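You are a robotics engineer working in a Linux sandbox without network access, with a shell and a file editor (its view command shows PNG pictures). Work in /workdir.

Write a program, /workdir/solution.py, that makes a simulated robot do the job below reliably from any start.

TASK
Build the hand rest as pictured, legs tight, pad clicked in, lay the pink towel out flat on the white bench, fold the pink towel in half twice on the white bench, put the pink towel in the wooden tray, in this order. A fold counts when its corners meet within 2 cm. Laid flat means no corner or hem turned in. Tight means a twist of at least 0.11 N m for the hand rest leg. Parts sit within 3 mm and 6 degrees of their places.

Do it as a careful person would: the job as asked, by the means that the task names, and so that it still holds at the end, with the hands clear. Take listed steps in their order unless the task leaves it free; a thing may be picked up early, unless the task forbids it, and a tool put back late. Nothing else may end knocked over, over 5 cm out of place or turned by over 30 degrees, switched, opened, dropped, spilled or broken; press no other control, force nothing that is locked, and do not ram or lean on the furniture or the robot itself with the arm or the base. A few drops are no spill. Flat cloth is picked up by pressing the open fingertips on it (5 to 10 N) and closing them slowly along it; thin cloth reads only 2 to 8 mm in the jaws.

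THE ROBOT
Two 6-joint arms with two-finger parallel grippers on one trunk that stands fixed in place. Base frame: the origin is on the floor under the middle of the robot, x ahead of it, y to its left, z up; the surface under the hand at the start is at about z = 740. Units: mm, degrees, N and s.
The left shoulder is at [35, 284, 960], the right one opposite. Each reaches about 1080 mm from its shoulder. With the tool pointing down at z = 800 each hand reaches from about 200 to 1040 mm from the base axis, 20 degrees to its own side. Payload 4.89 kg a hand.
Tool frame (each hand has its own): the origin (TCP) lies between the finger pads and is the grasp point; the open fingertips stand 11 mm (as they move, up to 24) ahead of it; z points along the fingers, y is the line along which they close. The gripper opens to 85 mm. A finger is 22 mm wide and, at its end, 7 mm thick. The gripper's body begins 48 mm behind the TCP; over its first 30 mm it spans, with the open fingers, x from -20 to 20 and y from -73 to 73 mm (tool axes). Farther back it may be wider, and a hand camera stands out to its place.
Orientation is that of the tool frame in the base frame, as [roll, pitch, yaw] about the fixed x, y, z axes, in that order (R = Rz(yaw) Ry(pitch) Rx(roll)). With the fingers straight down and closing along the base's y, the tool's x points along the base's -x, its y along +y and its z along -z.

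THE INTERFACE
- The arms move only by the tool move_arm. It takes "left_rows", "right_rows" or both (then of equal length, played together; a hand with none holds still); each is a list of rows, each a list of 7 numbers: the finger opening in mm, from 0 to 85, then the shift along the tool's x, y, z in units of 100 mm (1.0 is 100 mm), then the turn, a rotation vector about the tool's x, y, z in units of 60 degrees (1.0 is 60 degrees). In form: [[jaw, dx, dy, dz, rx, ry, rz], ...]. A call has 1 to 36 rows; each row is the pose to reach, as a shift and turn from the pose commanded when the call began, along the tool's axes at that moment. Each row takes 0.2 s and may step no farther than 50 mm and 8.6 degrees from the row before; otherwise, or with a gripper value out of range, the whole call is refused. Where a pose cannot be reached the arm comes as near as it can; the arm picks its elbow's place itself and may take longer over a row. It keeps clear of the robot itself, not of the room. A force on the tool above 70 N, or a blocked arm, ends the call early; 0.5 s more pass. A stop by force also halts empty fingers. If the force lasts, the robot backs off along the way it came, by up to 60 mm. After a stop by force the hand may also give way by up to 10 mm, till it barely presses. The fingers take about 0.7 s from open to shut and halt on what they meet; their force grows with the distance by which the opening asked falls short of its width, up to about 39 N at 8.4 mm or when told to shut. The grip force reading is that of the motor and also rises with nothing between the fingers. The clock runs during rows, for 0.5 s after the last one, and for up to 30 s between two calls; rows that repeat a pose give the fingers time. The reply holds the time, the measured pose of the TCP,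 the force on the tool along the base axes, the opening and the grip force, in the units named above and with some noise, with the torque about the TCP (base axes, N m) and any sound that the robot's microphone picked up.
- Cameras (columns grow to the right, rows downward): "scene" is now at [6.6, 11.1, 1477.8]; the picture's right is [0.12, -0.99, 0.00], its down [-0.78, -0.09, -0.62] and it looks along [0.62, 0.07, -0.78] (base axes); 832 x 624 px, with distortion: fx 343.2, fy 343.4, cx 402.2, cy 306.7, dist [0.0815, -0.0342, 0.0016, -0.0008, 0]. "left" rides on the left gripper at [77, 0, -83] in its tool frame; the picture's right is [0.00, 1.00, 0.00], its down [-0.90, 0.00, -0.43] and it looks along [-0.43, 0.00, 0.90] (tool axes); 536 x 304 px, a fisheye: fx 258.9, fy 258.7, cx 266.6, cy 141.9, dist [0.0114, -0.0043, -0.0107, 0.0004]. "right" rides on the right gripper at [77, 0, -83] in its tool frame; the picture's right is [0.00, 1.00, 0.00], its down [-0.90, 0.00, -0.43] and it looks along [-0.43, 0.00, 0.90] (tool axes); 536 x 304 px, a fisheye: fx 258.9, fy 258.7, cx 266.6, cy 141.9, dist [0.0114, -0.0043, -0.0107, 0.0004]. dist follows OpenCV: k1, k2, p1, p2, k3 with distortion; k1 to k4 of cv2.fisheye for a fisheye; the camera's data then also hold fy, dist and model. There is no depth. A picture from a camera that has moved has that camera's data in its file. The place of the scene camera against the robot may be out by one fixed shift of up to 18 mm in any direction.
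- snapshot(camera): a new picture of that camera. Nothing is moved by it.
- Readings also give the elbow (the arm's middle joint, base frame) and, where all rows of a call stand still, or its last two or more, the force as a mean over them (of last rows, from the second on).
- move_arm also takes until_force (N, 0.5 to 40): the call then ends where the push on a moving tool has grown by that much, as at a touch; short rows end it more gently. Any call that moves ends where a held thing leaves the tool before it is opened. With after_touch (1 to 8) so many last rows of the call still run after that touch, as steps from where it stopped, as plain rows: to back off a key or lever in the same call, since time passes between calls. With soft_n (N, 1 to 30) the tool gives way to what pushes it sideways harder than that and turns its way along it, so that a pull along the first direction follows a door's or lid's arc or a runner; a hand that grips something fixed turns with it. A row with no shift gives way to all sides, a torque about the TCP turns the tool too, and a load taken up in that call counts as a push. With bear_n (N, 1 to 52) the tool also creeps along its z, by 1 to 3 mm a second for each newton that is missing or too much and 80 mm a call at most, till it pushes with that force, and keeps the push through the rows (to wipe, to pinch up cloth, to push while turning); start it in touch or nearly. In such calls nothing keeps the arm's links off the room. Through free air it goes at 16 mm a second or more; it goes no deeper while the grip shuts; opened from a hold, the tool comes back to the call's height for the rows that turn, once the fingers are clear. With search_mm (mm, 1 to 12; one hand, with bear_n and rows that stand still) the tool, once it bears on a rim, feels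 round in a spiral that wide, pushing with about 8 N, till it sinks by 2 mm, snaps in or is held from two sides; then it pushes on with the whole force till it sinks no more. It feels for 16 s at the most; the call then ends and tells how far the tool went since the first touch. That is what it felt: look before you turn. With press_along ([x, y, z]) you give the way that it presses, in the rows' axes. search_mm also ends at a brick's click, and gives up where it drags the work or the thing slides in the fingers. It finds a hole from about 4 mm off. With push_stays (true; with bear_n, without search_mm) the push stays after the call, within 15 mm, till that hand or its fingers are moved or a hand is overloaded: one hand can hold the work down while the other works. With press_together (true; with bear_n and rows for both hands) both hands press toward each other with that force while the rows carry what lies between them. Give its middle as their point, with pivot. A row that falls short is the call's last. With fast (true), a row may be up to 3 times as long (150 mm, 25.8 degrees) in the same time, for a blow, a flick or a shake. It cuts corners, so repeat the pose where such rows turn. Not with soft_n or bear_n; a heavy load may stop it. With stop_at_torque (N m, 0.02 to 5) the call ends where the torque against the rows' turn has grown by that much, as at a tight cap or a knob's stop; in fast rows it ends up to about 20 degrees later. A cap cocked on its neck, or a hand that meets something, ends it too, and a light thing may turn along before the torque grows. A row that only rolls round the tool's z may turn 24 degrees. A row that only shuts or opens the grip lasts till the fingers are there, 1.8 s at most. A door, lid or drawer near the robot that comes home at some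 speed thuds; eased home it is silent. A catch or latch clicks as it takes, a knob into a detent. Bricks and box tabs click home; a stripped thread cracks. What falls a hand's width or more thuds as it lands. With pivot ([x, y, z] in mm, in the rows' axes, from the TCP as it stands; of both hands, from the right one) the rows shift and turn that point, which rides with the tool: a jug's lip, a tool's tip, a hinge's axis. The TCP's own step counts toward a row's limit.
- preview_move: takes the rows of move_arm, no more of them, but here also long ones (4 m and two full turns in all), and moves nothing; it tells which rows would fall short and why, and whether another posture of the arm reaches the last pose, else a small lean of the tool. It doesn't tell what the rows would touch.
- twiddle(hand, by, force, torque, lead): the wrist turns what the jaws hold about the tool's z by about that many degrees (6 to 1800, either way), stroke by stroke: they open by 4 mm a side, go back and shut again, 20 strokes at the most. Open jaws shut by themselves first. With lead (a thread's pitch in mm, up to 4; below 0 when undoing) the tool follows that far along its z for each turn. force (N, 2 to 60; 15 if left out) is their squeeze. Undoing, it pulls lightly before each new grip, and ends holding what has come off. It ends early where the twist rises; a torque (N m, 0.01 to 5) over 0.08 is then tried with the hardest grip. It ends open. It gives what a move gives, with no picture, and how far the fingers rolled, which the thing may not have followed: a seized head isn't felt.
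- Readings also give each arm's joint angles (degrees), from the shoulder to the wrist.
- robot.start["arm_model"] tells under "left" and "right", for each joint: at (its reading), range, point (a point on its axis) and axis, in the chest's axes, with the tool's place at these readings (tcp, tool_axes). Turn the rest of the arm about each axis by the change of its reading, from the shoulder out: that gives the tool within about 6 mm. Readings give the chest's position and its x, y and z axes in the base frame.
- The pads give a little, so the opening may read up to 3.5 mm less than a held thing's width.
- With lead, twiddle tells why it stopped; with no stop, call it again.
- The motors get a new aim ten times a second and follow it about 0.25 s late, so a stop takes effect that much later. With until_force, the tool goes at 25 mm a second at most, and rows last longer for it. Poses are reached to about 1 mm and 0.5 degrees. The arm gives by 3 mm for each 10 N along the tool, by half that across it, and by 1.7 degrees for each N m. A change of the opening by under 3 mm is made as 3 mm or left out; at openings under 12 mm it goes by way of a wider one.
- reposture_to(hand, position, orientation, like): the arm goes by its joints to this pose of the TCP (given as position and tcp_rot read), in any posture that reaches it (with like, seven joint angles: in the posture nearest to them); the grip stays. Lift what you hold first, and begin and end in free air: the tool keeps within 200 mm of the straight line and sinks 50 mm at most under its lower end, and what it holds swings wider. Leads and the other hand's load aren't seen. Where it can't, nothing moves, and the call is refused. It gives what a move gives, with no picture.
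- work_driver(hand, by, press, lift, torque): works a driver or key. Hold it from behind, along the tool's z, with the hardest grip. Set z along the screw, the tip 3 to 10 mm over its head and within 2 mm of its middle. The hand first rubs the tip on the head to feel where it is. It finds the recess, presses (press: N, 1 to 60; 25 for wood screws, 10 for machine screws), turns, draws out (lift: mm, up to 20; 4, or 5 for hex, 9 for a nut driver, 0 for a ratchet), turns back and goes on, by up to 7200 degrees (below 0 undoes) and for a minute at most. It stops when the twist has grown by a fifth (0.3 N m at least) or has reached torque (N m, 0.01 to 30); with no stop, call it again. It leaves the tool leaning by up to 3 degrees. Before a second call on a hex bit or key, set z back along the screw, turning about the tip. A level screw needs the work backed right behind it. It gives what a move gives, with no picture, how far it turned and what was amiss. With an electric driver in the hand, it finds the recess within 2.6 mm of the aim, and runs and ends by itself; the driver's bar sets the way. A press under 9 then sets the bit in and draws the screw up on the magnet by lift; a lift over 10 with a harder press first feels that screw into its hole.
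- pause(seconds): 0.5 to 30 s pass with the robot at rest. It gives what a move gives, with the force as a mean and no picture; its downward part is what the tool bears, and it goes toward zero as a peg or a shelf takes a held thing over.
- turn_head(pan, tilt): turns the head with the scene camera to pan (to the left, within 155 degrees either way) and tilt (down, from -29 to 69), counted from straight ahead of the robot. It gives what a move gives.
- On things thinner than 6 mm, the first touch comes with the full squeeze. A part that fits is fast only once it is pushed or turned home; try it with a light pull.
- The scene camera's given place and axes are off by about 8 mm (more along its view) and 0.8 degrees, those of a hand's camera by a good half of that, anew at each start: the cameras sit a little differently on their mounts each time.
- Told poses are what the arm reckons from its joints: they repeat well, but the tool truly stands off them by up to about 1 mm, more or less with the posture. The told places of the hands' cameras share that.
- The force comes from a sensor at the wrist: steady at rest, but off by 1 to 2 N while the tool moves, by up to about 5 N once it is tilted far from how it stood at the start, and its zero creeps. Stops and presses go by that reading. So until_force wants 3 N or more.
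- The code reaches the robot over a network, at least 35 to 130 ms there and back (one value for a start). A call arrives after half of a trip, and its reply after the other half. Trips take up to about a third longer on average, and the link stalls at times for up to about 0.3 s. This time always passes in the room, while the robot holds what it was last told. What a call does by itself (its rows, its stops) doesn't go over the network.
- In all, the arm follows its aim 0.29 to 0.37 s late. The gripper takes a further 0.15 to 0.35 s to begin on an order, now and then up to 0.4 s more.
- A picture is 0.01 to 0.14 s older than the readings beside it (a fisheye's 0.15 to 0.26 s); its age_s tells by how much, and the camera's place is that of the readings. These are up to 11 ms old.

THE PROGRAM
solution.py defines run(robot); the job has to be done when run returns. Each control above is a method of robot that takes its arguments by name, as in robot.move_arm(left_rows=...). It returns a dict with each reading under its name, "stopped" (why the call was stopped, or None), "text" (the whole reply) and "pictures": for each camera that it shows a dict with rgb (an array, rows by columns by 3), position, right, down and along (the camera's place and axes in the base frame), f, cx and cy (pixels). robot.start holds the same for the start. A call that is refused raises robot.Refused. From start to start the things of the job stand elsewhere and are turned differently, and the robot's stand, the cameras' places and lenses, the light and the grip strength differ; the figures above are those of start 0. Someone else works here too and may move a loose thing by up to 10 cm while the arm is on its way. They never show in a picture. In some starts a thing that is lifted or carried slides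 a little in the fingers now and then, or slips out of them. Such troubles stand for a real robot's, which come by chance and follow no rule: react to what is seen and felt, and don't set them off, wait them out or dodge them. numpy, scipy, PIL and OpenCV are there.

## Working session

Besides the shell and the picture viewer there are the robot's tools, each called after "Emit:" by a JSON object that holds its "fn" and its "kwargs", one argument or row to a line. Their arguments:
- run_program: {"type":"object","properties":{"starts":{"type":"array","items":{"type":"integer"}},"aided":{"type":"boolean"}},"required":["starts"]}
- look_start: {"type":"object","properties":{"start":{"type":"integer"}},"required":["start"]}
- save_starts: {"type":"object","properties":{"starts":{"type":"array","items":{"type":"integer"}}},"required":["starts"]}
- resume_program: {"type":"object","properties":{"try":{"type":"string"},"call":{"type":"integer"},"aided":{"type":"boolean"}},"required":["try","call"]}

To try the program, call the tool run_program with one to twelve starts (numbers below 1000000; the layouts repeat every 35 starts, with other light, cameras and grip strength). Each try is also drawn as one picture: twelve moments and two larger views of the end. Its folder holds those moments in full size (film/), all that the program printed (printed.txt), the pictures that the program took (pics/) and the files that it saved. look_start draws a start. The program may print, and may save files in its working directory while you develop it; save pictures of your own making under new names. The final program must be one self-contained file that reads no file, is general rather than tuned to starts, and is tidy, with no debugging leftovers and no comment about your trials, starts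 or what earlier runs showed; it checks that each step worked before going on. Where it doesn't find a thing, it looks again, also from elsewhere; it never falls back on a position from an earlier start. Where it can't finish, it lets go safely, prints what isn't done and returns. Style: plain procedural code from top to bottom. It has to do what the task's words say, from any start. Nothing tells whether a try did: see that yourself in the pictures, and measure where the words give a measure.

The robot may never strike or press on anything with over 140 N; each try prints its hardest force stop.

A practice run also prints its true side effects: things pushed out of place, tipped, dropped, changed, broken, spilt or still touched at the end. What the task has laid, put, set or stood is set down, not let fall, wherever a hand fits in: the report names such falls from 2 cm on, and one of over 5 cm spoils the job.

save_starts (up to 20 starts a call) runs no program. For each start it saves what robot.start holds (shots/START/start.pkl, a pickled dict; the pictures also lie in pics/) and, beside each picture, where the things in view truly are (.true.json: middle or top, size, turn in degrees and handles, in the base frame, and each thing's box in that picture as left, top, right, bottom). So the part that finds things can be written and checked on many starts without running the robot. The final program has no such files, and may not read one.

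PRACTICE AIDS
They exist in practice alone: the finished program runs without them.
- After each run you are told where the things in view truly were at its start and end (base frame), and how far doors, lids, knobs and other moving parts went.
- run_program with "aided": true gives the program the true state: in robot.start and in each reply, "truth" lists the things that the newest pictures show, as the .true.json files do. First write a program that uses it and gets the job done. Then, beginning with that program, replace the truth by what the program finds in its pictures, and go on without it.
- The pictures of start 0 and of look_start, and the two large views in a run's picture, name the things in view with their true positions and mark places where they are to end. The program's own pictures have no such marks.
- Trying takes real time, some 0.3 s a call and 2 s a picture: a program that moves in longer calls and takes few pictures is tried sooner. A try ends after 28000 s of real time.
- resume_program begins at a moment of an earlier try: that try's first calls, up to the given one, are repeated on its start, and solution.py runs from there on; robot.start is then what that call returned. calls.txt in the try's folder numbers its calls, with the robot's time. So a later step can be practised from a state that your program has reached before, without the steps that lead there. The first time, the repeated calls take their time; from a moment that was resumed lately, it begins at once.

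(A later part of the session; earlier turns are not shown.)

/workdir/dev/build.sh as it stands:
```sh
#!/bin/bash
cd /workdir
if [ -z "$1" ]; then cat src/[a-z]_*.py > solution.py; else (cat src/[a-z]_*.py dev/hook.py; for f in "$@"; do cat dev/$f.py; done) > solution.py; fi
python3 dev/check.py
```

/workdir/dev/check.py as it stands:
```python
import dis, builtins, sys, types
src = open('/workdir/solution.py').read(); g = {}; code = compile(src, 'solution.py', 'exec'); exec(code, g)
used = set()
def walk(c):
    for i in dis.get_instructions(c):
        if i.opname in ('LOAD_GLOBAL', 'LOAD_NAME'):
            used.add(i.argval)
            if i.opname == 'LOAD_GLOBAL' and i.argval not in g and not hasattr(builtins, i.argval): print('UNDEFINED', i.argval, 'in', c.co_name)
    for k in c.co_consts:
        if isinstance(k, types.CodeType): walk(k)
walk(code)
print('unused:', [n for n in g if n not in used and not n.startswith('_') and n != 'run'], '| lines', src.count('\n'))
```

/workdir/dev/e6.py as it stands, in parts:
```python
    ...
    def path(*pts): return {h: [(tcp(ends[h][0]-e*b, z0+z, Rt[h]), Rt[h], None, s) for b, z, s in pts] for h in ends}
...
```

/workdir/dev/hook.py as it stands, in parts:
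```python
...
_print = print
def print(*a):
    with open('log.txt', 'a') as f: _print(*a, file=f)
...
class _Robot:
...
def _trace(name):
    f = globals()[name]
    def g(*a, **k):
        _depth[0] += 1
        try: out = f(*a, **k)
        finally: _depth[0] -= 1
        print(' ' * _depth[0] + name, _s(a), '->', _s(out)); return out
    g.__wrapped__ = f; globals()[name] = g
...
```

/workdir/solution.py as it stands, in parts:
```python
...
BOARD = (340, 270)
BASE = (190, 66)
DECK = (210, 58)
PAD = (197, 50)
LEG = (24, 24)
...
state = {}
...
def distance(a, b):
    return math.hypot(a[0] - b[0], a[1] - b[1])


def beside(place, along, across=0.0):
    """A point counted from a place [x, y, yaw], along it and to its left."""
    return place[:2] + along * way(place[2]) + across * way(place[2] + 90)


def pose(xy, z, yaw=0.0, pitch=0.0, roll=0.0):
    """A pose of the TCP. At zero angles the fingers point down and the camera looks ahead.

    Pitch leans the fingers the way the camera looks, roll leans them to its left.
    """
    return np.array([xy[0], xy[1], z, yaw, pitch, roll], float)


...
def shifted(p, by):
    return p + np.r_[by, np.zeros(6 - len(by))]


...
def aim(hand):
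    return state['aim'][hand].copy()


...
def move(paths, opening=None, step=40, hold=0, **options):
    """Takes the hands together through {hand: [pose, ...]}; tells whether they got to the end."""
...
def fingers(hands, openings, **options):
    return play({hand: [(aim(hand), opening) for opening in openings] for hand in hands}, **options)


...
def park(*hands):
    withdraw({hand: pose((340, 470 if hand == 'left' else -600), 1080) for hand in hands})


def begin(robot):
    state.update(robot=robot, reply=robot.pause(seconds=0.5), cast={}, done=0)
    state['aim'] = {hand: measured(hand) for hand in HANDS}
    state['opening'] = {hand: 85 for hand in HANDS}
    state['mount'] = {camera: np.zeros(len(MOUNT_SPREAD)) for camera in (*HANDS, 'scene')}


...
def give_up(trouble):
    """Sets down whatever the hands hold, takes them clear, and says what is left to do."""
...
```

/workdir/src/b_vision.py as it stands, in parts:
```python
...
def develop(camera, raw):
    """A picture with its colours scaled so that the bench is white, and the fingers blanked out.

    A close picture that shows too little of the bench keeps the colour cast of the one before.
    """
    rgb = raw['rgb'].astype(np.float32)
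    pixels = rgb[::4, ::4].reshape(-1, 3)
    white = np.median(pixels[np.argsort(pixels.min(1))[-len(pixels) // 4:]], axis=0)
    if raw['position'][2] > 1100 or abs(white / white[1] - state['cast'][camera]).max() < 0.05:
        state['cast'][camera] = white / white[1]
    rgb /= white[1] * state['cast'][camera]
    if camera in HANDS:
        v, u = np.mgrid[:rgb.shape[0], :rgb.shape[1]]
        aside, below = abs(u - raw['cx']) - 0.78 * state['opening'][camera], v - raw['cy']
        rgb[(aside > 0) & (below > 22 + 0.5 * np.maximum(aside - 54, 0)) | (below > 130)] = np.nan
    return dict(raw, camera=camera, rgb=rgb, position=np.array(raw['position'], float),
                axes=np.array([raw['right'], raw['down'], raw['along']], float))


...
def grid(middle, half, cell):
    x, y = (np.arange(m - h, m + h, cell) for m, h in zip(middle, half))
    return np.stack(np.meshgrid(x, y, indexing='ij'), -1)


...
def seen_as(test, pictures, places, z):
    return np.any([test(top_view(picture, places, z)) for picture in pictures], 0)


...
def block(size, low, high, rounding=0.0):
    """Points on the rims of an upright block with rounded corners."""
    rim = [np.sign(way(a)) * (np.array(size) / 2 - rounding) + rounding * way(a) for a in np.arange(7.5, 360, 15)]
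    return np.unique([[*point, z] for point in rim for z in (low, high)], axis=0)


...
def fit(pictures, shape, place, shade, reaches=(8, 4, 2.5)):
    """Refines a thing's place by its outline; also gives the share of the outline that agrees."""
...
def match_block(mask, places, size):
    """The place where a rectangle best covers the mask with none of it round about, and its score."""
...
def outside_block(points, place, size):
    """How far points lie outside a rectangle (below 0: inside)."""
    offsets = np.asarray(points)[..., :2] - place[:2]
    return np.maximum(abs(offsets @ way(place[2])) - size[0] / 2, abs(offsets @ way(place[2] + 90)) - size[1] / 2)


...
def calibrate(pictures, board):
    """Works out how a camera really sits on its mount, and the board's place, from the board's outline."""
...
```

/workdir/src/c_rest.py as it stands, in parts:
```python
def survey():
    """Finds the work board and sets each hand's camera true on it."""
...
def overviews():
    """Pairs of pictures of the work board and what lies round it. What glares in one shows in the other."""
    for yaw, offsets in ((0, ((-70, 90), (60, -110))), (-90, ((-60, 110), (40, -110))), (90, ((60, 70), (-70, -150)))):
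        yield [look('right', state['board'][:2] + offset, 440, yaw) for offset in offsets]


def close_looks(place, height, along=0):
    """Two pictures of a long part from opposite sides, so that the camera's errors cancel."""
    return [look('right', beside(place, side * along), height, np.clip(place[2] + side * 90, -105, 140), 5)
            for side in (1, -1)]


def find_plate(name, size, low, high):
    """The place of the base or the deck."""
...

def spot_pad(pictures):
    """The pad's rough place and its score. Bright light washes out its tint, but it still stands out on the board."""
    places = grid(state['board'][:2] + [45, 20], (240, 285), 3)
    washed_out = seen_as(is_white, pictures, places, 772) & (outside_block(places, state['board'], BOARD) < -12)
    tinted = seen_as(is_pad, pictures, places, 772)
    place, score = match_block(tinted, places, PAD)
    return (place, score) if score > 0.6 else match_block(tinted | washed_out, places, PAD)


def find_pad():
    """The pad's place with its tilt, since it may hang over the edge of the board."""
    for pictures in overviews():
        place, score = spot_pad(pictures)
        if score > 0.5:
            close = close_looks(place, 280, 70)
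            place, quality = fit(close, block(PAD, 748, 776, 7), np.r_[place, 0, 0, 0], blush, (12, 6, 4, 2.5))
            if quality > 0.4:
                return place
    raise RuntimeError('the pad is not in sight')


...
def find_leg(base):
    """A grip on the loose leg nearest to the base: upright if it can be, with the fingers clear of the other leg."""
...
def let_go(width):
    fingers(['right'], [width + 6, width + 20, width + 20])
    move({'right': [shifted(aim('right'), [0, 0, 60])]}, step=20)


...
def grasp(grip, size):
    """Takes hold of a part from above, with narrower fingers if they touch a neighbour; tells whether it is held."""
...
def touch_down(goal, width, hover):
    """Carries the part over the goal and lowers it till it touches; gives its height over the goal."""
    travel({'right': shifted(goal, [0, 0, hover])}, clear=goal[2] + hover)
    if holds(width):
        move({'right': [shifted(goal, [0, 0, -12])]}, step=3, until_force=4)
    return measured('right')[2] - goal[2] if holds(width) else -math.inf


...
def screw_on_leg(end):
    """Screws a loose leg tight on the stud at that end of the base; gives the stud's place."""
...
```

View /workdir/w/f.png

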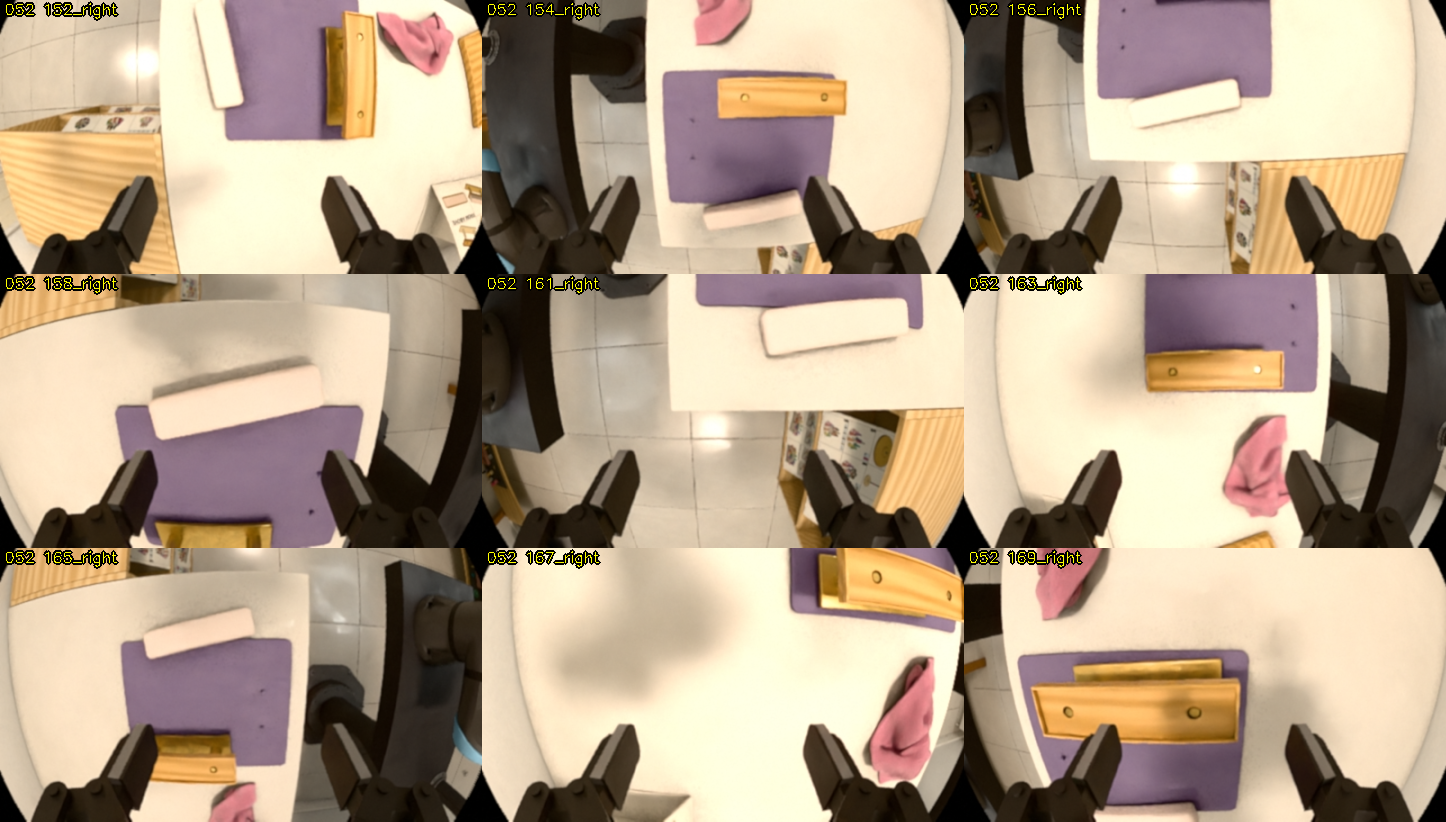

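```bash
cd /workdir; cp solution.py dev/solution_052.py; python3 - <<'E'
def sub(p,old,new):
    s=open(p).read(); assert s.count(old)==1,(p,old); open(p,'w').write(s.replace(old,new))
p='src/c_rest.py'; s=open(p).read()
a=s.index('def spot_pad'); b=s.index('        if score > 0.5:\n            close = close_looks(place, 280, 70)')
s=s[:a]+'''def pad_sightings():
    """Rough places of the pad, with their scores. Glare washes out its tint, but it still stands out on the board."""
    places, album = grid(state['board'][:2] + [45, 20], (240, 285), 3), []
    for pictures in overviews():
        album += pictures
        yield match_block(seen_as(is_pad, pictures, places, 772), places, PAD)
    tinted = seen_as(is_pad, [picture for picture in album if not picture['glaring']], places, 772)
    washed_out = seen_as(is_white, album, places, 772) & (outside_block(places, state['board'], BOARD) < -12)
    yield match_block(tinted | washed_out, places, PAD)


def find_pad():
    """The pad's place with its tilt, since it may hang over the edge of the board."""
    for place, score in pad_sightings():
'''+s[b:]
open(p,'w').write(s)
sub('src/b_vision.py',"return dict(raw, camera=camera, rgb=rgb, position","return dict(raw, camera=camera, rgb=rgb, glaring=white.max() > 253, position")
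E
bash dev/build.sh; python3 - <<'E'
import sys,json,glob,cv2,numpy as np
sys.path.insert(0,'/workdir')
import solution as S
np.set_printoptions(precision=1,suppress=True)
S.state.update(cast={},opening={'left':85,'right':85},mount={c:np.zeros(9) for c in ('left','right','scene')})
def load(f):
    j=json.load(open(f)); j['rgb']=cv2.imread(f[:-4]+'png')[...,::-1]; return S.develop('right',j)
for r in ('051','052'):
    fs=sorted(glob.glob(f'runs/{r}_start360/pics/*_right.json')); P=[load(f) for f in fs]
    S.state['board'],q=S.calibrate(P[3:7],np.array([550,-245,0.]))
    O=[p for p in P if p['position'][2]>1100][-6:]
    S.overviews=lambda:[O[0:2],O[2:4],O[4:6]]
    print(q,[bool(p['glaring']) for p in O],list(S.pad_sightings())[-1])
place=list(S.pad_sightings())[-1][0]
print(S.fit([p for p in P if abs(p['position'][2]-1026)<3][:2],S.block(S.PAD,748,776,7),np.r_[place,0,0,0],S.blush,(12,6,4,2.5)))
E
cat > dev/cases.py <<'E'

for _name in ('find_pad', 'find_leg_on_base'): _trace(_name)
def run(robot):
    pad = [t for t in robot.start['truth'] if t['name'] == 'wrist pad'][0]
    begin(_Robot(robot))
    try:
        survey()
        if distance(pad['centre'], (554, -391)) < 5:
            p = find_pad(); _print('pad', p, grasp(pose(p, 777, p[2], -p[3]), PAD)); let_go(50)
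        elif abs(pad['yaw']) < 1:
            d = find_plate('deck', DECK, 746, 762); p = find_pad()
            grasp(pose(d, 768.5, d[2]), DECK); touch_down(pose((d[0] + 25, p[1] + 77), 768.5, 0), 58, 8)
            fingers(['right'], [62, 62]); move({'right': [shifted(aim('right'), [0, 0, 60])]}, step=20)
            d = find_plate('deck', DECK, 746, 762); _print('deck', d, p, grasp(pose(d, 768.5, d[2]), DECK))
            touch_down(pose((d[0], p[1] + 90), 768.5, 0), 58, 45); let_go(58)
        else:
            base = find_plate('base', BASE, 747, 756.5); g = find_leg(base)
            grasp(g, LEG); touch_down(pose(beside(base, -11, 7 if pad['yaw'] > 100 else -12), 810.5, g[3]), 24, 80); let_go(24)
            _legs = spot_legs; globals()['spot_legs'] = lambda pictures: []
            _print('leg', screw_on_leg(1))
        park('right')
    except (RuntimeError, robot.Refused) as t: _print('GIVEUP', t); give_up(t)
E
cp solution.py dev/solution_053.py; bash dev/build.sh cases
```

```text
unused: [] | lines 1135
0.6095616379854976 [True, True, False, True, True, True] (array([ 555.4, -383.7,   12. ]), np.float32(0.78122437))
0.6077052066797909 [True, True, True, True, True, False] (array([ 557.3, -391.9,   12. ]), np.float32(0.7849665))
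(array([ 553.7, -390.2,   12.4,   -2.5,   10.2,   -2.3]), np.float64(0.839491846572885))
unused: [] | lines 1209
```

Emit:
{"fn": "run_program", "kwargs": {
  "starts": [360,380,364,401,407],
  "aided": true
}}

```text
start 360: the program ran to its end; ended at 114 s after 50 calls; force stops 0; side effects: none; picture: runs/053_start360/film.png
truly, at the start (base frame, mm): hand rest deck middle [601.0, -295.0, 754.0], turned 178.0 degrees; hand rest leg middle [588.0, -228.0, 780.0], turned -143.0 degrees; hand rest leg middle [413.0, -252.0, 780.0], turned -141.0 degrees; wrist pad middle [554.0, -391.0, 761.0], turned -168.0 degrees; pink towel middle [484.0, 66.0, 765.0], its own corners [[395.0, 139.0, 743.0], [520.0, 75.0, 742.0], [444.0, -62.0, 743.0], [499.0, 188.0, 744.0]], 25% lying open; white bench top [745.0, 90.0, 740.0], turned 90.0 degrees; wooden tray top [531.0, 380.0, 746.0], turned -66.0 degrees; purple work board middle [550.0, -245.0, 747.0], turned -90.0 degrees; hand rest base middle [595.0, -153.0, 756.0], turned 0.0 degrees; wooden tray middle [531.0, 380.0, 754.0], turned -66.0 degrees
truly, at the end (base frame, mm): hand rest deck middle [601.0, -295.0, 754.0], turned 178.0 degrees; hand rest leg middle [588.0, -228.0, 780.0], turned -143.0 degrees; hand rest leg middle [413.0, -252.0, 780.0], turned -141.0 degrees; wrist pad middle [554.0, -391.0, 761.0], turned -168.0 degrees; pink towel middle [484.0, 66.0, 765.0], its own corners [[395.0, 139.0, 743.0], [520.0, 75.0, 742.0], [444.0, -62.0, 743.0], [499.0, 188.0, 744.0]], 25% lying open; white bench top [745.0, 90.0, 740.0], turned 90.0 degrees; wooden tray top [531.0, 380.0, 746.0], turned -66.0 degrees; wooden tray middle [531.0, 380.0, 754.0], turned -66.0 degrees
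GIVEUP the pad is not in sight

start 380: the program ran to its end; ended at 143 s after 68 calls; force stops 0; side effects: none; picture: runs/053_start380/film.png
truly, at the start (base frame, mm): hand rest deck middle [495.0, -247.0, 754.0], turned 0.0 degrees; hand rest leg middle [360.0, -232.0, 780.0], turned 32.0 degrees; hand rest leg middle [313.0, -164.0, 780.0], turned -73.0 degrees; wrist pad middle [495.0, -335.0, 762.0], turned 0.0 degrees; pink towel middle [444.0, 69.0, 765.0], its own corners [[359.0, 151.0, 743.0], [479.0, 70.0, 742.0], [400.0, 39.0, 772.0], [490.0, 169.0, 745.0]], 23% lying open; white bench top [645.0, 90.0, 740.0], turned 90.0 degrees; wooden tray top [457.0, 451.0, 746.0], turned -60.0 degrees; purple work board middle [450.0, -245.0, 747.0], turned -90.0 degrees; leaflet middle [841.0, 401.0, 873.0], turned -78.0 degrees; hand rest base middle [495.0, -153.0, 756.0], turned 0.0 degrees; wooden tray middle [457.0, 451.0, 754.0], turned -60.0 degrees
truly, at the end (base frame, mm): hand rest deck middle [520.0, -246.0, 754.0], turned 0.0 degrees; hand rest leg middle [360.0, -232.0, 780.0], turned 32.0 degrees; hand rest leg middle [313.0, -164.0, 780.0], turned -73.0 degrees; wrist pad middle [429.0, -344.0, 762.0], turned 0.0 degrees; pink towel middle [444.0, 69.0, 765.0], its own corners [[359.0, 151.0, 743.0], [479.0, 70.0, 742.0], [400.0, 39.0, 772.0], [490.0, 169.0, 745.0]], 23% lying open; white bench top [645.0, 90.0, 740.0], turned 90.0 degrees; wooden tray top [457.0, 451.0, 746.0], turned -60.0 degrees; wooden tray middle [457.0, 451.0, 754.0], turned -60.0 degrees
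deck [ 519.7 -259.4    0. ] [ 497.3 -335.7    0.1    0.     0.    -8.3] True

start 364: the program ran to its end; ended at 167 s after 82 calls; force stops 0; side effects: none; picture: runs/053_start364/film.png
truly, at the start (base frame, mm): hand rest deck middle [595.0, -297.0, 754.0], turned 0.0 degrees; hand rest leg middle [455.0, -186.0, 780.0], turned 21.0 degrees; hand rest leg middle [401.0, -349.0, 780.0], turned 41.0 degrees; wrist pad middle [627.0, -433.0, 762.0], turned 135.0 degrees; pink towel middle [567.0, 42.0, 768.0], its own corners [[484.0, 111.0, 743.0], [613.0, 54.0, 743.0], [510.0, -66.0, 743.0], [534.0, 156.0, 744.0]], 19% lying open; white bench top [745.0, 40.0, 740.0], turned 90.0 degrees; wooden tray top [569.0, 373.0, 746.0], turned -72.0 degrees; purple work board middle [550.0, -295.0, 747.0], turned -90.0 degrees; hand rest base middle [595.0, -203.0, 756.0], turned 0.0 degrees; wooden tray middle [569.0, 373.0, 754.0], turned -72.0 degrees
truly, at the end (base frame, mm): hand rest deck middle [595.0, -297.0, 754.0], turned 0.0 degrees; hand rest leg middle [584.0, -196.0, 791.0], turned 21.0 degrees; hand rest leg middle [401.0, -349.0, 780.0], turned 41.0 degrees; wrist pad middle [627.0, -433.0, 762.0], turned 135.0 degrees; pink towel middle [567.0, 42.0, 768.0], its own corners [[484.0, 111.0, 743.0], [613.0, 54.0, 743.0], [510.0, -66.0, 743.0], [534.0, 156.0, 744.0]], 19% lying open; white bench top [745.0, 40.0, 740.0], turned 90.0 degrees; wooden tray top [569.0, 373.0, 746.0], turned -72.0 degrees; wooden tray middle [569.0, 373.0, 754.0], turned -72.0 degrees
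leg None

start 401: the program ran to its end; ended at 270 s after 90 calls; force stops 0; side effects: none; picture: runs/053_start401/film.png
truly, at the start (base frame, mm): hand rest deck middle [545.0, -197.0, 754.0], turned 0.0 degrees; hand rest leg middle [342.0, -155.0, 780.0], turned 18.0 degrees; hand rest leg middle [355.0, -205.0, 780.0], turned -142.0 degrees; wrist pad middle [522.0, -318.0, 762.0], turned 22.0 degrees; pink towel middle [510.0, 95.0, 769.0], its own corners [[420.0, 169.0, 743.0], [548.0, 106.0, 742.0], [471.0, -16.0, 743.0], [544.0, 189.0, 743.0]], 20% lying open; white bench top [695.0, 140.0, 740.0], turned 90.0 degrees; wooden tray top [515.0, 518.0, 746.0], turned -105.0 degrees; purple work board middle [500.0, -195.0, 747.0], turned -90.0 degrees; hand rest base middle [545.0, -103.0, 756.0], turned 0.0 degrees; leaflet middle [901.0, 448.0, 873.0], turned -84.0 degrees; wooden tray middle [515.0, 518.0, 754.0], turned -105.0 degrees
truly, at the end (base frame, mm): hand rest deck middle [545.0, -197.0, 754.0], turned 0.0 degrees; hand rest leg middle [342.0, -155.0, 780.0], turned 18.0 degrees; hand rest leg middle [610.0, -103.0, 792.0], turned -139.0 degrees; wrist pad middle [522.0, -318.0, 762.0], turned 22.0 degrees; pink towel middle [510.0, 95.0, 769.0], its own corners [[420.0, 169.0, 743.0], [548.0, 106.0, 742.0], [471.0, -16.0, 743.0], [544.0, 189.0, 743.0]], 20% lying open; white bench top [695.0, 140.0, 740.0], turned 90.0 degrees; wooden tray top [515.0, 518.0, 746.0], turned -105.0 degrees; wooden tray middle [515.0, 518.0, 754.0], turned -105.0 degrees
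leg [ 610.3 -104. ]

start 407: the program ran to its end; ended at 170 s after 82 calls; force stops 0; side effects: none; picture: runs/053_start407/film.png
truly, at the start (base frame, mm): hand rest deck middle [545.0, -247.0, 754.0], turned 0.0 degrees; hand rest leg middle [346.0, -294.0, 780.0], turned 88.0 degrees; hand rest leg middle [396.0, -163.0, 780.0], turned 43.0 degrees; wrist pad middle [474.0, -379.0, 762.0], turned 148.0 degrees; pink towel middle [432.0, 74.0, 767.0], its own corners [[355.0, 163.0, 743.0], [486.0, 88.0, 743.0], [343.0, -3.0, 759.0], [474.0, 183.0, 745.0]], 22% lying open; white bench top [695.0, 90.0, 740.0], turned 90.0 degrees; wooden tray top [537.0, 417.0, 746.0], turned -92.0 degrees; purple work board middle [500.0, -245.0, 747.0], turned -90.0 degrees; hand rest base middle [545.0, -153.0, 756.0], turned 0.0 degrees; wooden tray middle [537.0, 417.0, 754.0], turned -92.0 degrees
truly, at the end (base frame, mm): hand rest deck middle [545.0, -247.0, 754.0], turned 0.0 degrees; hand rest leg middle [346.0, -294.0, 780.0], turned 88.0 degrees; hand rest leg middle [533.0, -146.0, 791.0], turned 43.0 degrees; wrist pad middle [474.0, -379.0, 762.0], turned 148.0 degrees; pink towel middle [432.0, 74.0, 767.0], its own corners [[355.0, 163.0, 743.0], [486.0, 88.0, 743.0], [343.0, -3.0, 759.0], [474.0, 183.0, 745.0]], 22% lying open; white bench top [695.0, 90.0, 740.0], turned 90.0 degrees; wooden tray top [537.0, 417.0, 746.0], turned -92.0 degrees; wooden tray middle [537.0, 417.0, 754.0], turned -92.0 degrees
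leg None
```

```bash
cd /workdir; bash dev/build.sh; for s in 360 380 364 401 407; do echo == $s; grep -v "snap \|can_reach\|calibrate" runs/053_start$s/log.txt | tail -16 | cut -c1-190; done
```

```text
unused: [] | lines 1135
== 360
match_block (<(180, 240)> <(180, 240, 2)> (340 270)) -> ([550.0,-245.0,0.0] 0.8286264)
 fit ((<pic>) <(48, 3)> [550.0,-245.0,0.0] darkness (16 8 4)) -> ([549.0,-243.9,-0.0] 0.71)
 fit ((<pic>) <(48, 3)> [550.0,-245.0,0.0] darkness (16 8 4)) -> ([550.0,-245.0,0.0] 0.00)
 fit ((<pic>) <(48, 3)> [550.0,-245.0,0.0] darkness (16 8 4)) -> ([550.0,-245.0,0.0] 0.00)
 fit ((<pic>) <(48, 3)> [550.0,-245.0,0.0] darkness (16 8 4)) -> ([554.4,-245.8,0.0] 0.74)
 fit ((<pic>) <(48, 3)> [552.0,-244.0,0.1] darkness (16 8 4)) -> ([549.1,-246.7,-0.2] 0.93)
 fit ((<pic>) <(48, 3)> [552.0,-244.0,0.1] darkness (16 8 4)) -> ([551.8,-247.0,-0.3] 0.58)
 fit ((<pic>) <(48, 3)> [552.0,-244.0,0.1] darkness (16 8 4)) -> ([553.5,-243.4,-0.2] 0.54)
 match_block (<(160, 190)> <(160, 190, 2)> (197 50)) -> ([455.0,-488.4,3.0] 0.7065036)
 fit ((<pic> <pic>) <(48, 3)> [455.0,-488.4,3.0,0.0,0.0,0.0] blush (12 6 4 2.50)) -> ([455.7,-479.5,-5.9,-0.0,-0.0,-0.0] 0.04)
 match_block (<(160, 190)> <(160, 190, 2)> (197 50)) -> ([476.0,-440.4,0.0] 0.7268519)
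 fit ((<pic> <pic>) <(48, 3)> [476.0,-440.4,0.0,0.0,0.0,0.0] blush (12 6 4 2.50)) -> ([486.8,-457.3,12.1,-0.9,0.2,0.5] 0.23)
 match_block (<(160, 190)> <(160, 190, 2)> (197 50)) -> ([452.0,-485.4,0.0] 0.7557232)
 fit ((<pic> <pic>) <(48, 3)> [452.0,-485.4,0.0,0.0,0.0,0.0] blush (12 6 4 2.50)) -> ([502.5,-484.5,-0.1,-0.7,-0.1,-0.2] 0.13)
 match_block (<(160, 190)> <(160, 190, 2)> (197 50)) -> ([518.0,-146.4,0.0] 0.46899614)
Stopped: the pad is not in sight. Not done: build the hand rest, lay the towel flat, fold the towel twice, put the towel in the tray.
== 380
      #45 t94 {'until_force': 6} r [494.9,-248.3,769.0] F[0.2,-0.3,0.1] w78.1 
grasp ([495.1,-247.8,768.5,0.1,0.0,0.0] (210 58)) -> True
      TRUE hand rest deck [520.0, -259.0, 761.0] 0.0 0
      TRUE hand rest deck [520.0, -259.0, 754.0] 0.0 0
      #48 t100 {'until_force': 4} r [520.3,-258.7,769.0] F[0.8,0.0,-0.2] w58.0 stopped in row 5 (right hand): the force on the tool changed by as much as was asked; the commanded pose now l
touch_down ([520.1,-258.7,768.5,0.0,0.0,0.0] 58 8) -> 0.50
      TRUE wrist pad [429.0, -344.0, 762.0] 0.0 0
match_block (<(200, 167)> <(200, 167, 2)> (210 58)) -> ([519.9,-258.1,0.0] 0.9045802)
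fit ((<pic> <pic>) <(8, 3)> [519.9,-258.1,0.0] yellowness) -> ([519.7,-259.4,0.0] 1.00)
 part_unmoved ([519.7,-259.4,768.5,0.0,0.0,0.0] (210 58)) -> True
      #62 t128 {'until_force': 6} r [520.0,-259.3,768.5] F[0.5,-0.1,0.0] w78.5 
grasp ([519.7,-259.4,768.5,0.0,0.0,0.0] (210 58)) -> True
      TRUE hand rest deck [520.0, -246.0, 799.0] 0.0 0
      TRUE hand rest deck [520.0, -246.0, 754.0] 0.0 0
      #65 t136 {'until_force': 4} r [520.1,-246.0,768.5] F[-0.3,-0.5,1.2] w58.0 stopped in row 18 (right hand): the force on the tool changed by as much as was asked; the commanded pose now 
touch_down ([519.7,-245.7,768.5,0.0,0.0,0.0] 58 45) -> 0.00
== 364
grasp ([454.6,-186.3,800.0,0.0,0.0,0.0] (24 24)) -> True
      TRUE hand rest leg [584.0, -197.0, 871.0] 21.0 1
      TRUE hand rest leg [584.0, -196.0, 792.0] 21.0 1
      #48 t98 {'until_force': 4} r [583.5,-195.9,811.4] F[-0.2,0.2,0.3] w24.1 stopped in row 29 (right hand): the force on the tool changed by as much as was asked; the commanded pose now 
touch_down ([583.4,-196.1,810.5,0.0,0.0,0.0] 24 80) -> 0.90
 match_block (<(200, 167)> <(200, 167, 2)> (210 58)) -> ([595.5,-296.3,0.0] 0.94313097)
 match_block (<(200, 167)> <(200, 167, 2)> (190 66)) -> ([595.5,-203.3,0.0] 0.920452)
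 fit ((<pic> <pic>) <(8, 3)> [595.5,-203.3,0.0] yellowness) -> ([594.4,-203.0,0.1] 1.00)
 find_leg_on_base ([594.4,-203.0,0.1]) -> [584.1,-211.2,810.0,0.0,0.0,0.0]
   part_unmoved ([584.1,-211.2,810.0,0.0,0.0,0.0] (24 24)) -> True
      #78 t159 {'until_force': 6} r [584.8,-211.2,838.5] F[-0.1,-0.1,0.9] w44.7 stopped in row 6 (right hand): the force on the tool changed by as much as was asked; the commanded pose now l
      TRUE hand rest leg [584.0, -199.0, 792.0] 21.0 5
      #79 t160 {'until_force': 6} r [585.3,-210.1,841.7] F[-0.7,2.7,7.5] w31.3 stopped in row 2 (right hand): the force on the tool changed by as much as was asked; the commanded pose now l
  grasp ([584.1,-211.2,810.0,0.0,0.0,0.0] (24 24)) -> False
 seat ([584.1,-211.2,810.0,0.0,0.0,0.0] [659.4,-202.9,815.0,0.0,0.0,0.0] [637.4,-202.9,811.0,0.0,0.0,0.0] (24 24)) -> False
screw_on_leg (1) -> None
== 401
  grasp ([537.3,-114.8,810.0,0.0,0.0,0.0] (24 24)) -> True
      TRUE hand rest leg [585.0, -104.0, 834.0] -143.0 0
      TRUE hand rest leg [585.0, -104.0, 792.0] -143.0 0
      #81 t168 {'until_force': 4} r [588.9,-103.7,809.5] F[-0.1,0.4,0.9] w23.6 stopped in row 17 (right hand): the force on the tool changed by as much as was asked; the commanded pose now 
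  touch_down ([588.3,-104.0,811.0,0.0,0.0,0.0] 24 42) -> -1.50
      TRUE hand rest leg [606.0, -104.0, 809.0] -142.0 0
      TRUE hand rest leg [606.0, -104.0, 801.0] -142.0 0
      #83 t171 {'until_force': 4} r [609.5,-104.5,819.5] F[0.3,0.4,0.7] w23.6 stopped in row 5 (right hand): the force on the tool changed by as much as was asked; the commanded pose now l
  touch_down ([610.3,-104.0,813.5,0.0,0.0,0.0] 24 14) -> 6.00
      TRUE hand rest leg [610.0, -103.0, 795.0] -143.0 0
      #84 t177 {'bear_n': 9, 'search_mm': 5} r [613.7,-103.3,813.1] F[0.9,-0.1,1.0] w23.6 stopped in row 3 (right hand): it sank and bears again, or is held from two sides; the commanded pos
 seat ([537.3,-114.8,810.0,0.0,0.0,0.0] [610.3,-104.0,815.0,0.0,0.0,0.0] [588.3,-104.0,811.0,0.0,0.0,0.0] (24 24)) -> True
      TRUE hand rest leg [610.0, -103.0, 792.0] -94.0 0
      #86 t240 {'hand': 'right', 'by': 1800, 'lead': 1.25, 'torque': 0.18} r [609.8,-103.2,810.8] F[-0.2,0.1,0.6] w35.5  fingers rolled: 1030.0
      #87 t263 {'hand': 'right', 'by': 1800, 'lead': 1.25, 'torque': 0.18} r [609.8,-103.2,811.2] F[-0.1,0.3,0.2] w35.5 the twist at the wrist rose to the torque asked for fingers rolled: 29
screw_on_leg (1) -> [610.3,-104.0]
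== 407
      TRUE hand rest leg [533.0, -145.0, 871.0] 43.0 0
      TRUE hand rest leg [533.0, -145.0, 792.0] 43.0 0
      #48 t100 {'until_force': 4} r [533.2,-145.6,810.5] F[-0.5,-0.3,1.2] w24.0 stopped in row 30 (right hand): the force on the tool changed by as much as was asked; the commanded pose now 
touch_down ([533.7,-145.3,810.5,0.0,0.0,0.0] 24 80) -> 0.00
 match_block (<(200, 167)> <(200, 167, 2)> (210 58)) -> ([545.5,-248.0,0.0] 0.933589)
 match_block (<(200, 167)> <(200, 167, 2)> (190 66)) -> ([545.5,-155.0,0.0] 0.9229198)
 fit ((<pic> <pic>) <(8, 3)> [545.5,-155.0,0.0] yellowness) -> ([544.8,-152.2,0.0] 0.99)
 find_leg_on_base ([544.8,-152.2,0.0]) -> [535.0,-165.0,810.0,0.0,0.0,0.0]
   part_unmoved ([535.0,-165.0,810.0,0.0,0.0,0.0] (24 24)) -> True
      #78 t162 {'until_force': 6} r [535.3,-164.7,846.7] F[-0.4,-0.4,1.3] w44.8 stopped in row 4 (right hand): the force on the tool changed by as much as was asked; the commanded pose now l
      TRUE hand rest leg [533.0, -151.0, 793.0] 42.0 9
      #79 t163 {'until_force': 6} r [535.3,-164.7,842.7] F[-0.8,0.0,2.2] w30.8 stopped in row 3 (right hand): the force on the tool changed by as much as was asked; the commanded pose now l
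      TRUE hand rest leg [534.0, -147.0, 792.0] 43.0 3
  grasp ([535.0,-165.0,810.0,0.0,0.0,0.0] (24 24)) -> False
 seat ([535.0,-165.0,810.0,0.0,0.0,0.0] [609.8,-152.2,815.0,0.0,0.0,0.0] [587.8,-152.2,811.0,0.0,0.0,0.0] (24 24)) -> False
screw_on_leg (1) -> None
```

```bash
cd /workdir; wc -l solution.py; grep -in "truth\|hook" solution.py; cmp solution.py dev/solution_053.py && echo same; python -c "import ast;ast.parse(open('solution.py').read());print('ok')"; grep -n "open(\|pickle\|imwrite\|np.save\|np.load" solution.py; ls dev; ls runs | tail -12
```

```text
1135 solution.py
same
ok
L
N
Q
R
V
X
Y
build.sh
carries.py
cases.py
check.py
clear.py
crop.py
d1.py
d2.py
draw.py
e1.py
e2.py
e3.py
e4.py
e5.py
e6.py
ed.py
gaps.py
hook.py
hp.py
lib0.py
lib1.py
logp.py
mock.py
mont.py
off.py
padall.py
padv.py
pick.py
probe216.py
probe_gap.py
q.py
r1.py
r2.py
r3.py
r4.py
restonly.py
seq.py
solution_047.py
solution_050.py
solution_052.py
solution_053.py
solution_final.py
sp.py
states.py
tl.py
v1.py
v2.py
v3.py
v4.py
v5.py
vis0.py
which.py
x1.py
x2.py
x3.py
x4.py
x5.py
x6.py
x7.py
x8.py
xlib.py
y1.py
y2.py
y3.py
y4.py
y5.py
y6.py
ylib.py
052_start390
052_start392
052_start394
052_start397
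052_start401
052_start404
052_start407
053_start360
053_start364
053_start380
053_start401
053_start407
```

```bash
cd /workdir; cat src/z_run.py; cat dev/build.sh; grep -n "def find_leg_on_base" -A45 solution.py; ls -ld --time-style=full-iso runs/051_* runs/050_* | head -30
```

```text
# ---------------------------------------------------------------- the job

def give_up(trouble):
    """Sets down whatever the hands hold, takes them clear, and says what is left to do."""
    print(f'Stopped: {trouble}. Not done: {", ".join(STEPS[state["done"]:]) or "take the hands clear"}.')
    try:
        loaded = [hand for hand in HANDS if state['opening'][hand] == 0]
        if loaded:
            move({hand: [np.r_[aim(hand)[:2], 775, aim(hand)[3:]]] for hand in loaded}, step=5, until_force=5)
            release(loaded, 85)
        park(*HANDS)
    except (RuntimeError, state['robot'].Refused) as more:
        print(f'The hands are not clear: {more}.')


def run(robot):
    begin(robot)
    try:
        survey()
        build_hand_rest()
        state['done'] = 1
        state['tray'] = find_tray()
        fold_and_put_away()
        state['done'] = len(STEPS)
        park(*HANDS)
        print('The job is done.')
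    except (RuntimeError, robot.Refused) as trouble:
        give_up(trouble)
#!/bin/bash
cd /workdir
if [ -z "$1" ]; then cat src/[a-z]_*.py > solution.py; else (cat src/[a-z]_*.py dev/hook.py; for f in "$@"; do cat dev/$f.py; done) > solution.py; fi
python3 dev/check.py
499:def find_leg_on_base(base):
500-    """A grip on a leg that has slipped onto the base. Seen aslant from both sides, only its top keeps its place."""
501-    places = grid(base, (60, 60), 1)
502-    tops = np.all([is_yellow(top_view(look('right', base, 230, yaw, 36), places, 814)) for yaw in (90, -90)], 0)
503-    tops &= outside_block(places, base, (2 * STUD_OFFSET - 30, BASE[1])) < 0
504-    depth = cv2.distanceTransform(cv2.medianBlur(tops.astype(np.uint8), 7), cv2.DIST_L2, 3)
505-    if depth.max() < 8:
506-        raise RuntimeError('no loose leg is in sight and in reach')
507-    return pose(places[depth > depth.max() - 2].mean(0), 810)
508-
509-
510-def find_leg(base):
511-    """A grip on the loose leg nearest to the base: upright if it can be, with the fingers clear of the other leg."""
512-    angles = [(yaw, pitch) for pitch in (0, -20, -35) for yaw in (0, 40, -40, 90)]
513-    for pictures in overviews():
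514-        legs = [leg for leg in spot_legs(pictures) if outside_block(leg, base, BASE) > 0]
515-        for leg in sorted(legs, key=lambda leg: outside_block(leg, base, BASE)):
516-            for side in (90, 0):
517-                close = look('right', leg, 230, side, 20)
518-                place, quality = fit([close], block(LEG, 746, 806, 12), np.r_[leg, 0], yellowness)
519-                for yaw, pitch in angles if quality > 0.5 else ():
520-                    room = [outside_block(other, np.r_[leg, yaw], (22, 100)) for other in legs if other is not leg]
521-                    stages = (pose(leg - 45 * way(yaw), 845, yaw, pitch), pose(leg, 790, yaw, pitch))
522-                    if min(room, default=99) > 18 and all(can_reach({'right': stage}) for stage in stages):
523-                        return pose(place, 800, yaw, pitch)
524-    return find_leg_on_base(base)
525-
526-
527-def holds(width):
528-    return abs(reading('right', 'width') - width) < 4
529-
530-
531-def let_go(width):
532-    fingers(['right'], [width + 6, width + 20, width + 20])
533-    move({'right': [shifted(aim('right'), [0, 0, 60])]}, step=20)
534-
535-
536-def part_unmoved(grip, size):
537-    """Whether a last look shows the part, and no bare board, where the part was found."""
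538-    picture, places = photo('right'), grid(grip, (110, 110), 2)
539-    inside = outside_block(places, grip[[0, 1, 3]], size) < -5
540-    rgb = np.vstack([top_view(picture, places, z) for z in (BOARD_Z + 4, grip[2] - 6)])
541-    seen = np.vstack([inside, inside]) & (rgb[..., 1] > 0.15)
542-    there = is_yellow(rgb) | is_pad(rgb) | (rgb[..., 1] > min(1.03, 0.98 * np.nanmax(rgb[..., 1])))
543-    return is_purple(rgb)[seen].sum() <= 0.07 * seen.sum() and there[seen].sum() >= 0.4 * seen.sum()
544-
drwxr-xr-x 4 agent agent 4096 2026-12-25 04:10:38.766401411 +0000 runs/050_start350
drwxr-xr-x 4 agent agent 4096 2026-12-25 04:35:51.986465236 +0000 runs/050_start351
drwxr-xr-x 4 agent agent 4096 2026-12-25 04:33:02.746458098 +0000 runs/050_start353
drwxr-xr-x 4 agent agent 4096 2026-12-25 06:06:55.514695679 +0000 runs/050_start354
drwxr-xr-x 4 agent agent 4096 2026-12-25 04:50:02.238501098 +0000 runs/050_start357
drwxr-xr-x 4 agent agent 4096 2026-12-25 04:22:18.486430924 +0000 runs/050_start359
drwxr-xr-x 4 agent agent 4096 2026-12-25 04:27:58.842445280 +0000 runs/050_start361
drwxr-xr-x 4 agent agent 4096 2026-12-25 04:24:02.458435309 +0000 runs/050_start363
drwxr-xr-x 4 agent agent 4096 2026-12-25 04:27:09.830443212 +0000 runs/050_start365
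drwxr-xr-x 4 agent agent 4096 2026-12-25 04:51:04.482503724 +0000 runs/050_start367
drwxr-xr-x 4 agent agent 4096 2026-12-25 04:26:50.514442398 +0000 runs/050_start369
drwxr-xr-x 4 agent agent 4096 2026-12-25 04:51:22.334504477 +0000 runs/050_start377
drwxr-xr-x 4 agent agent 4096 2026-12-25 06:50:26.686805813 +0000 runs/051_start352
drwxr-xr-x 4 agent agent 4096 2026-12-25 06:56:41.098821606 +0000 runs/051_start355
drwxr-xr-x 4 agent agent 4096 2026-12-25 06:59:44.626829346 +0000 runs/051_start358
drwxr-xr-x 4 agent agent 4096 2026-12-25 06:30:38.566755701 +0000 runs/051_start360
drwxr-xr-x 4 agent agent 4096 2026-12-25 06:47:54.102799378 +0000 runs/051_start362
drwxr-xr-x 4 agent agent 4096 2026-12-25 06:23:48.538738406 +0000 runs/051_start364
drwxr-xr-x 4 agent agent 4096 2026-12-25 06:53:54.802814591 +0000 runs/051_start366
drwxr-xr-x 4 agent agent 4096 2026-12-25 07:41:17.054934473 +0000 runs/051_start368
drwxr-xr-x 4 agent agent 4096 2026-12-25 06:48:55.486801967 +0000 runs/051_start375
drwxr-xr-x 4 agent agent 4096 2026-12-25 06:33:11.254762141 +0000 runs/051_start380
drwxr-xr-x 4 agent agent 4096 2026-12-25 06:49:19.582802983 +0000 runs/051_start384
drwxr-xr-x 4 agent agent 4096 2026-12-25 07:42:50.838938429 +0000 runs/051_start385
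```

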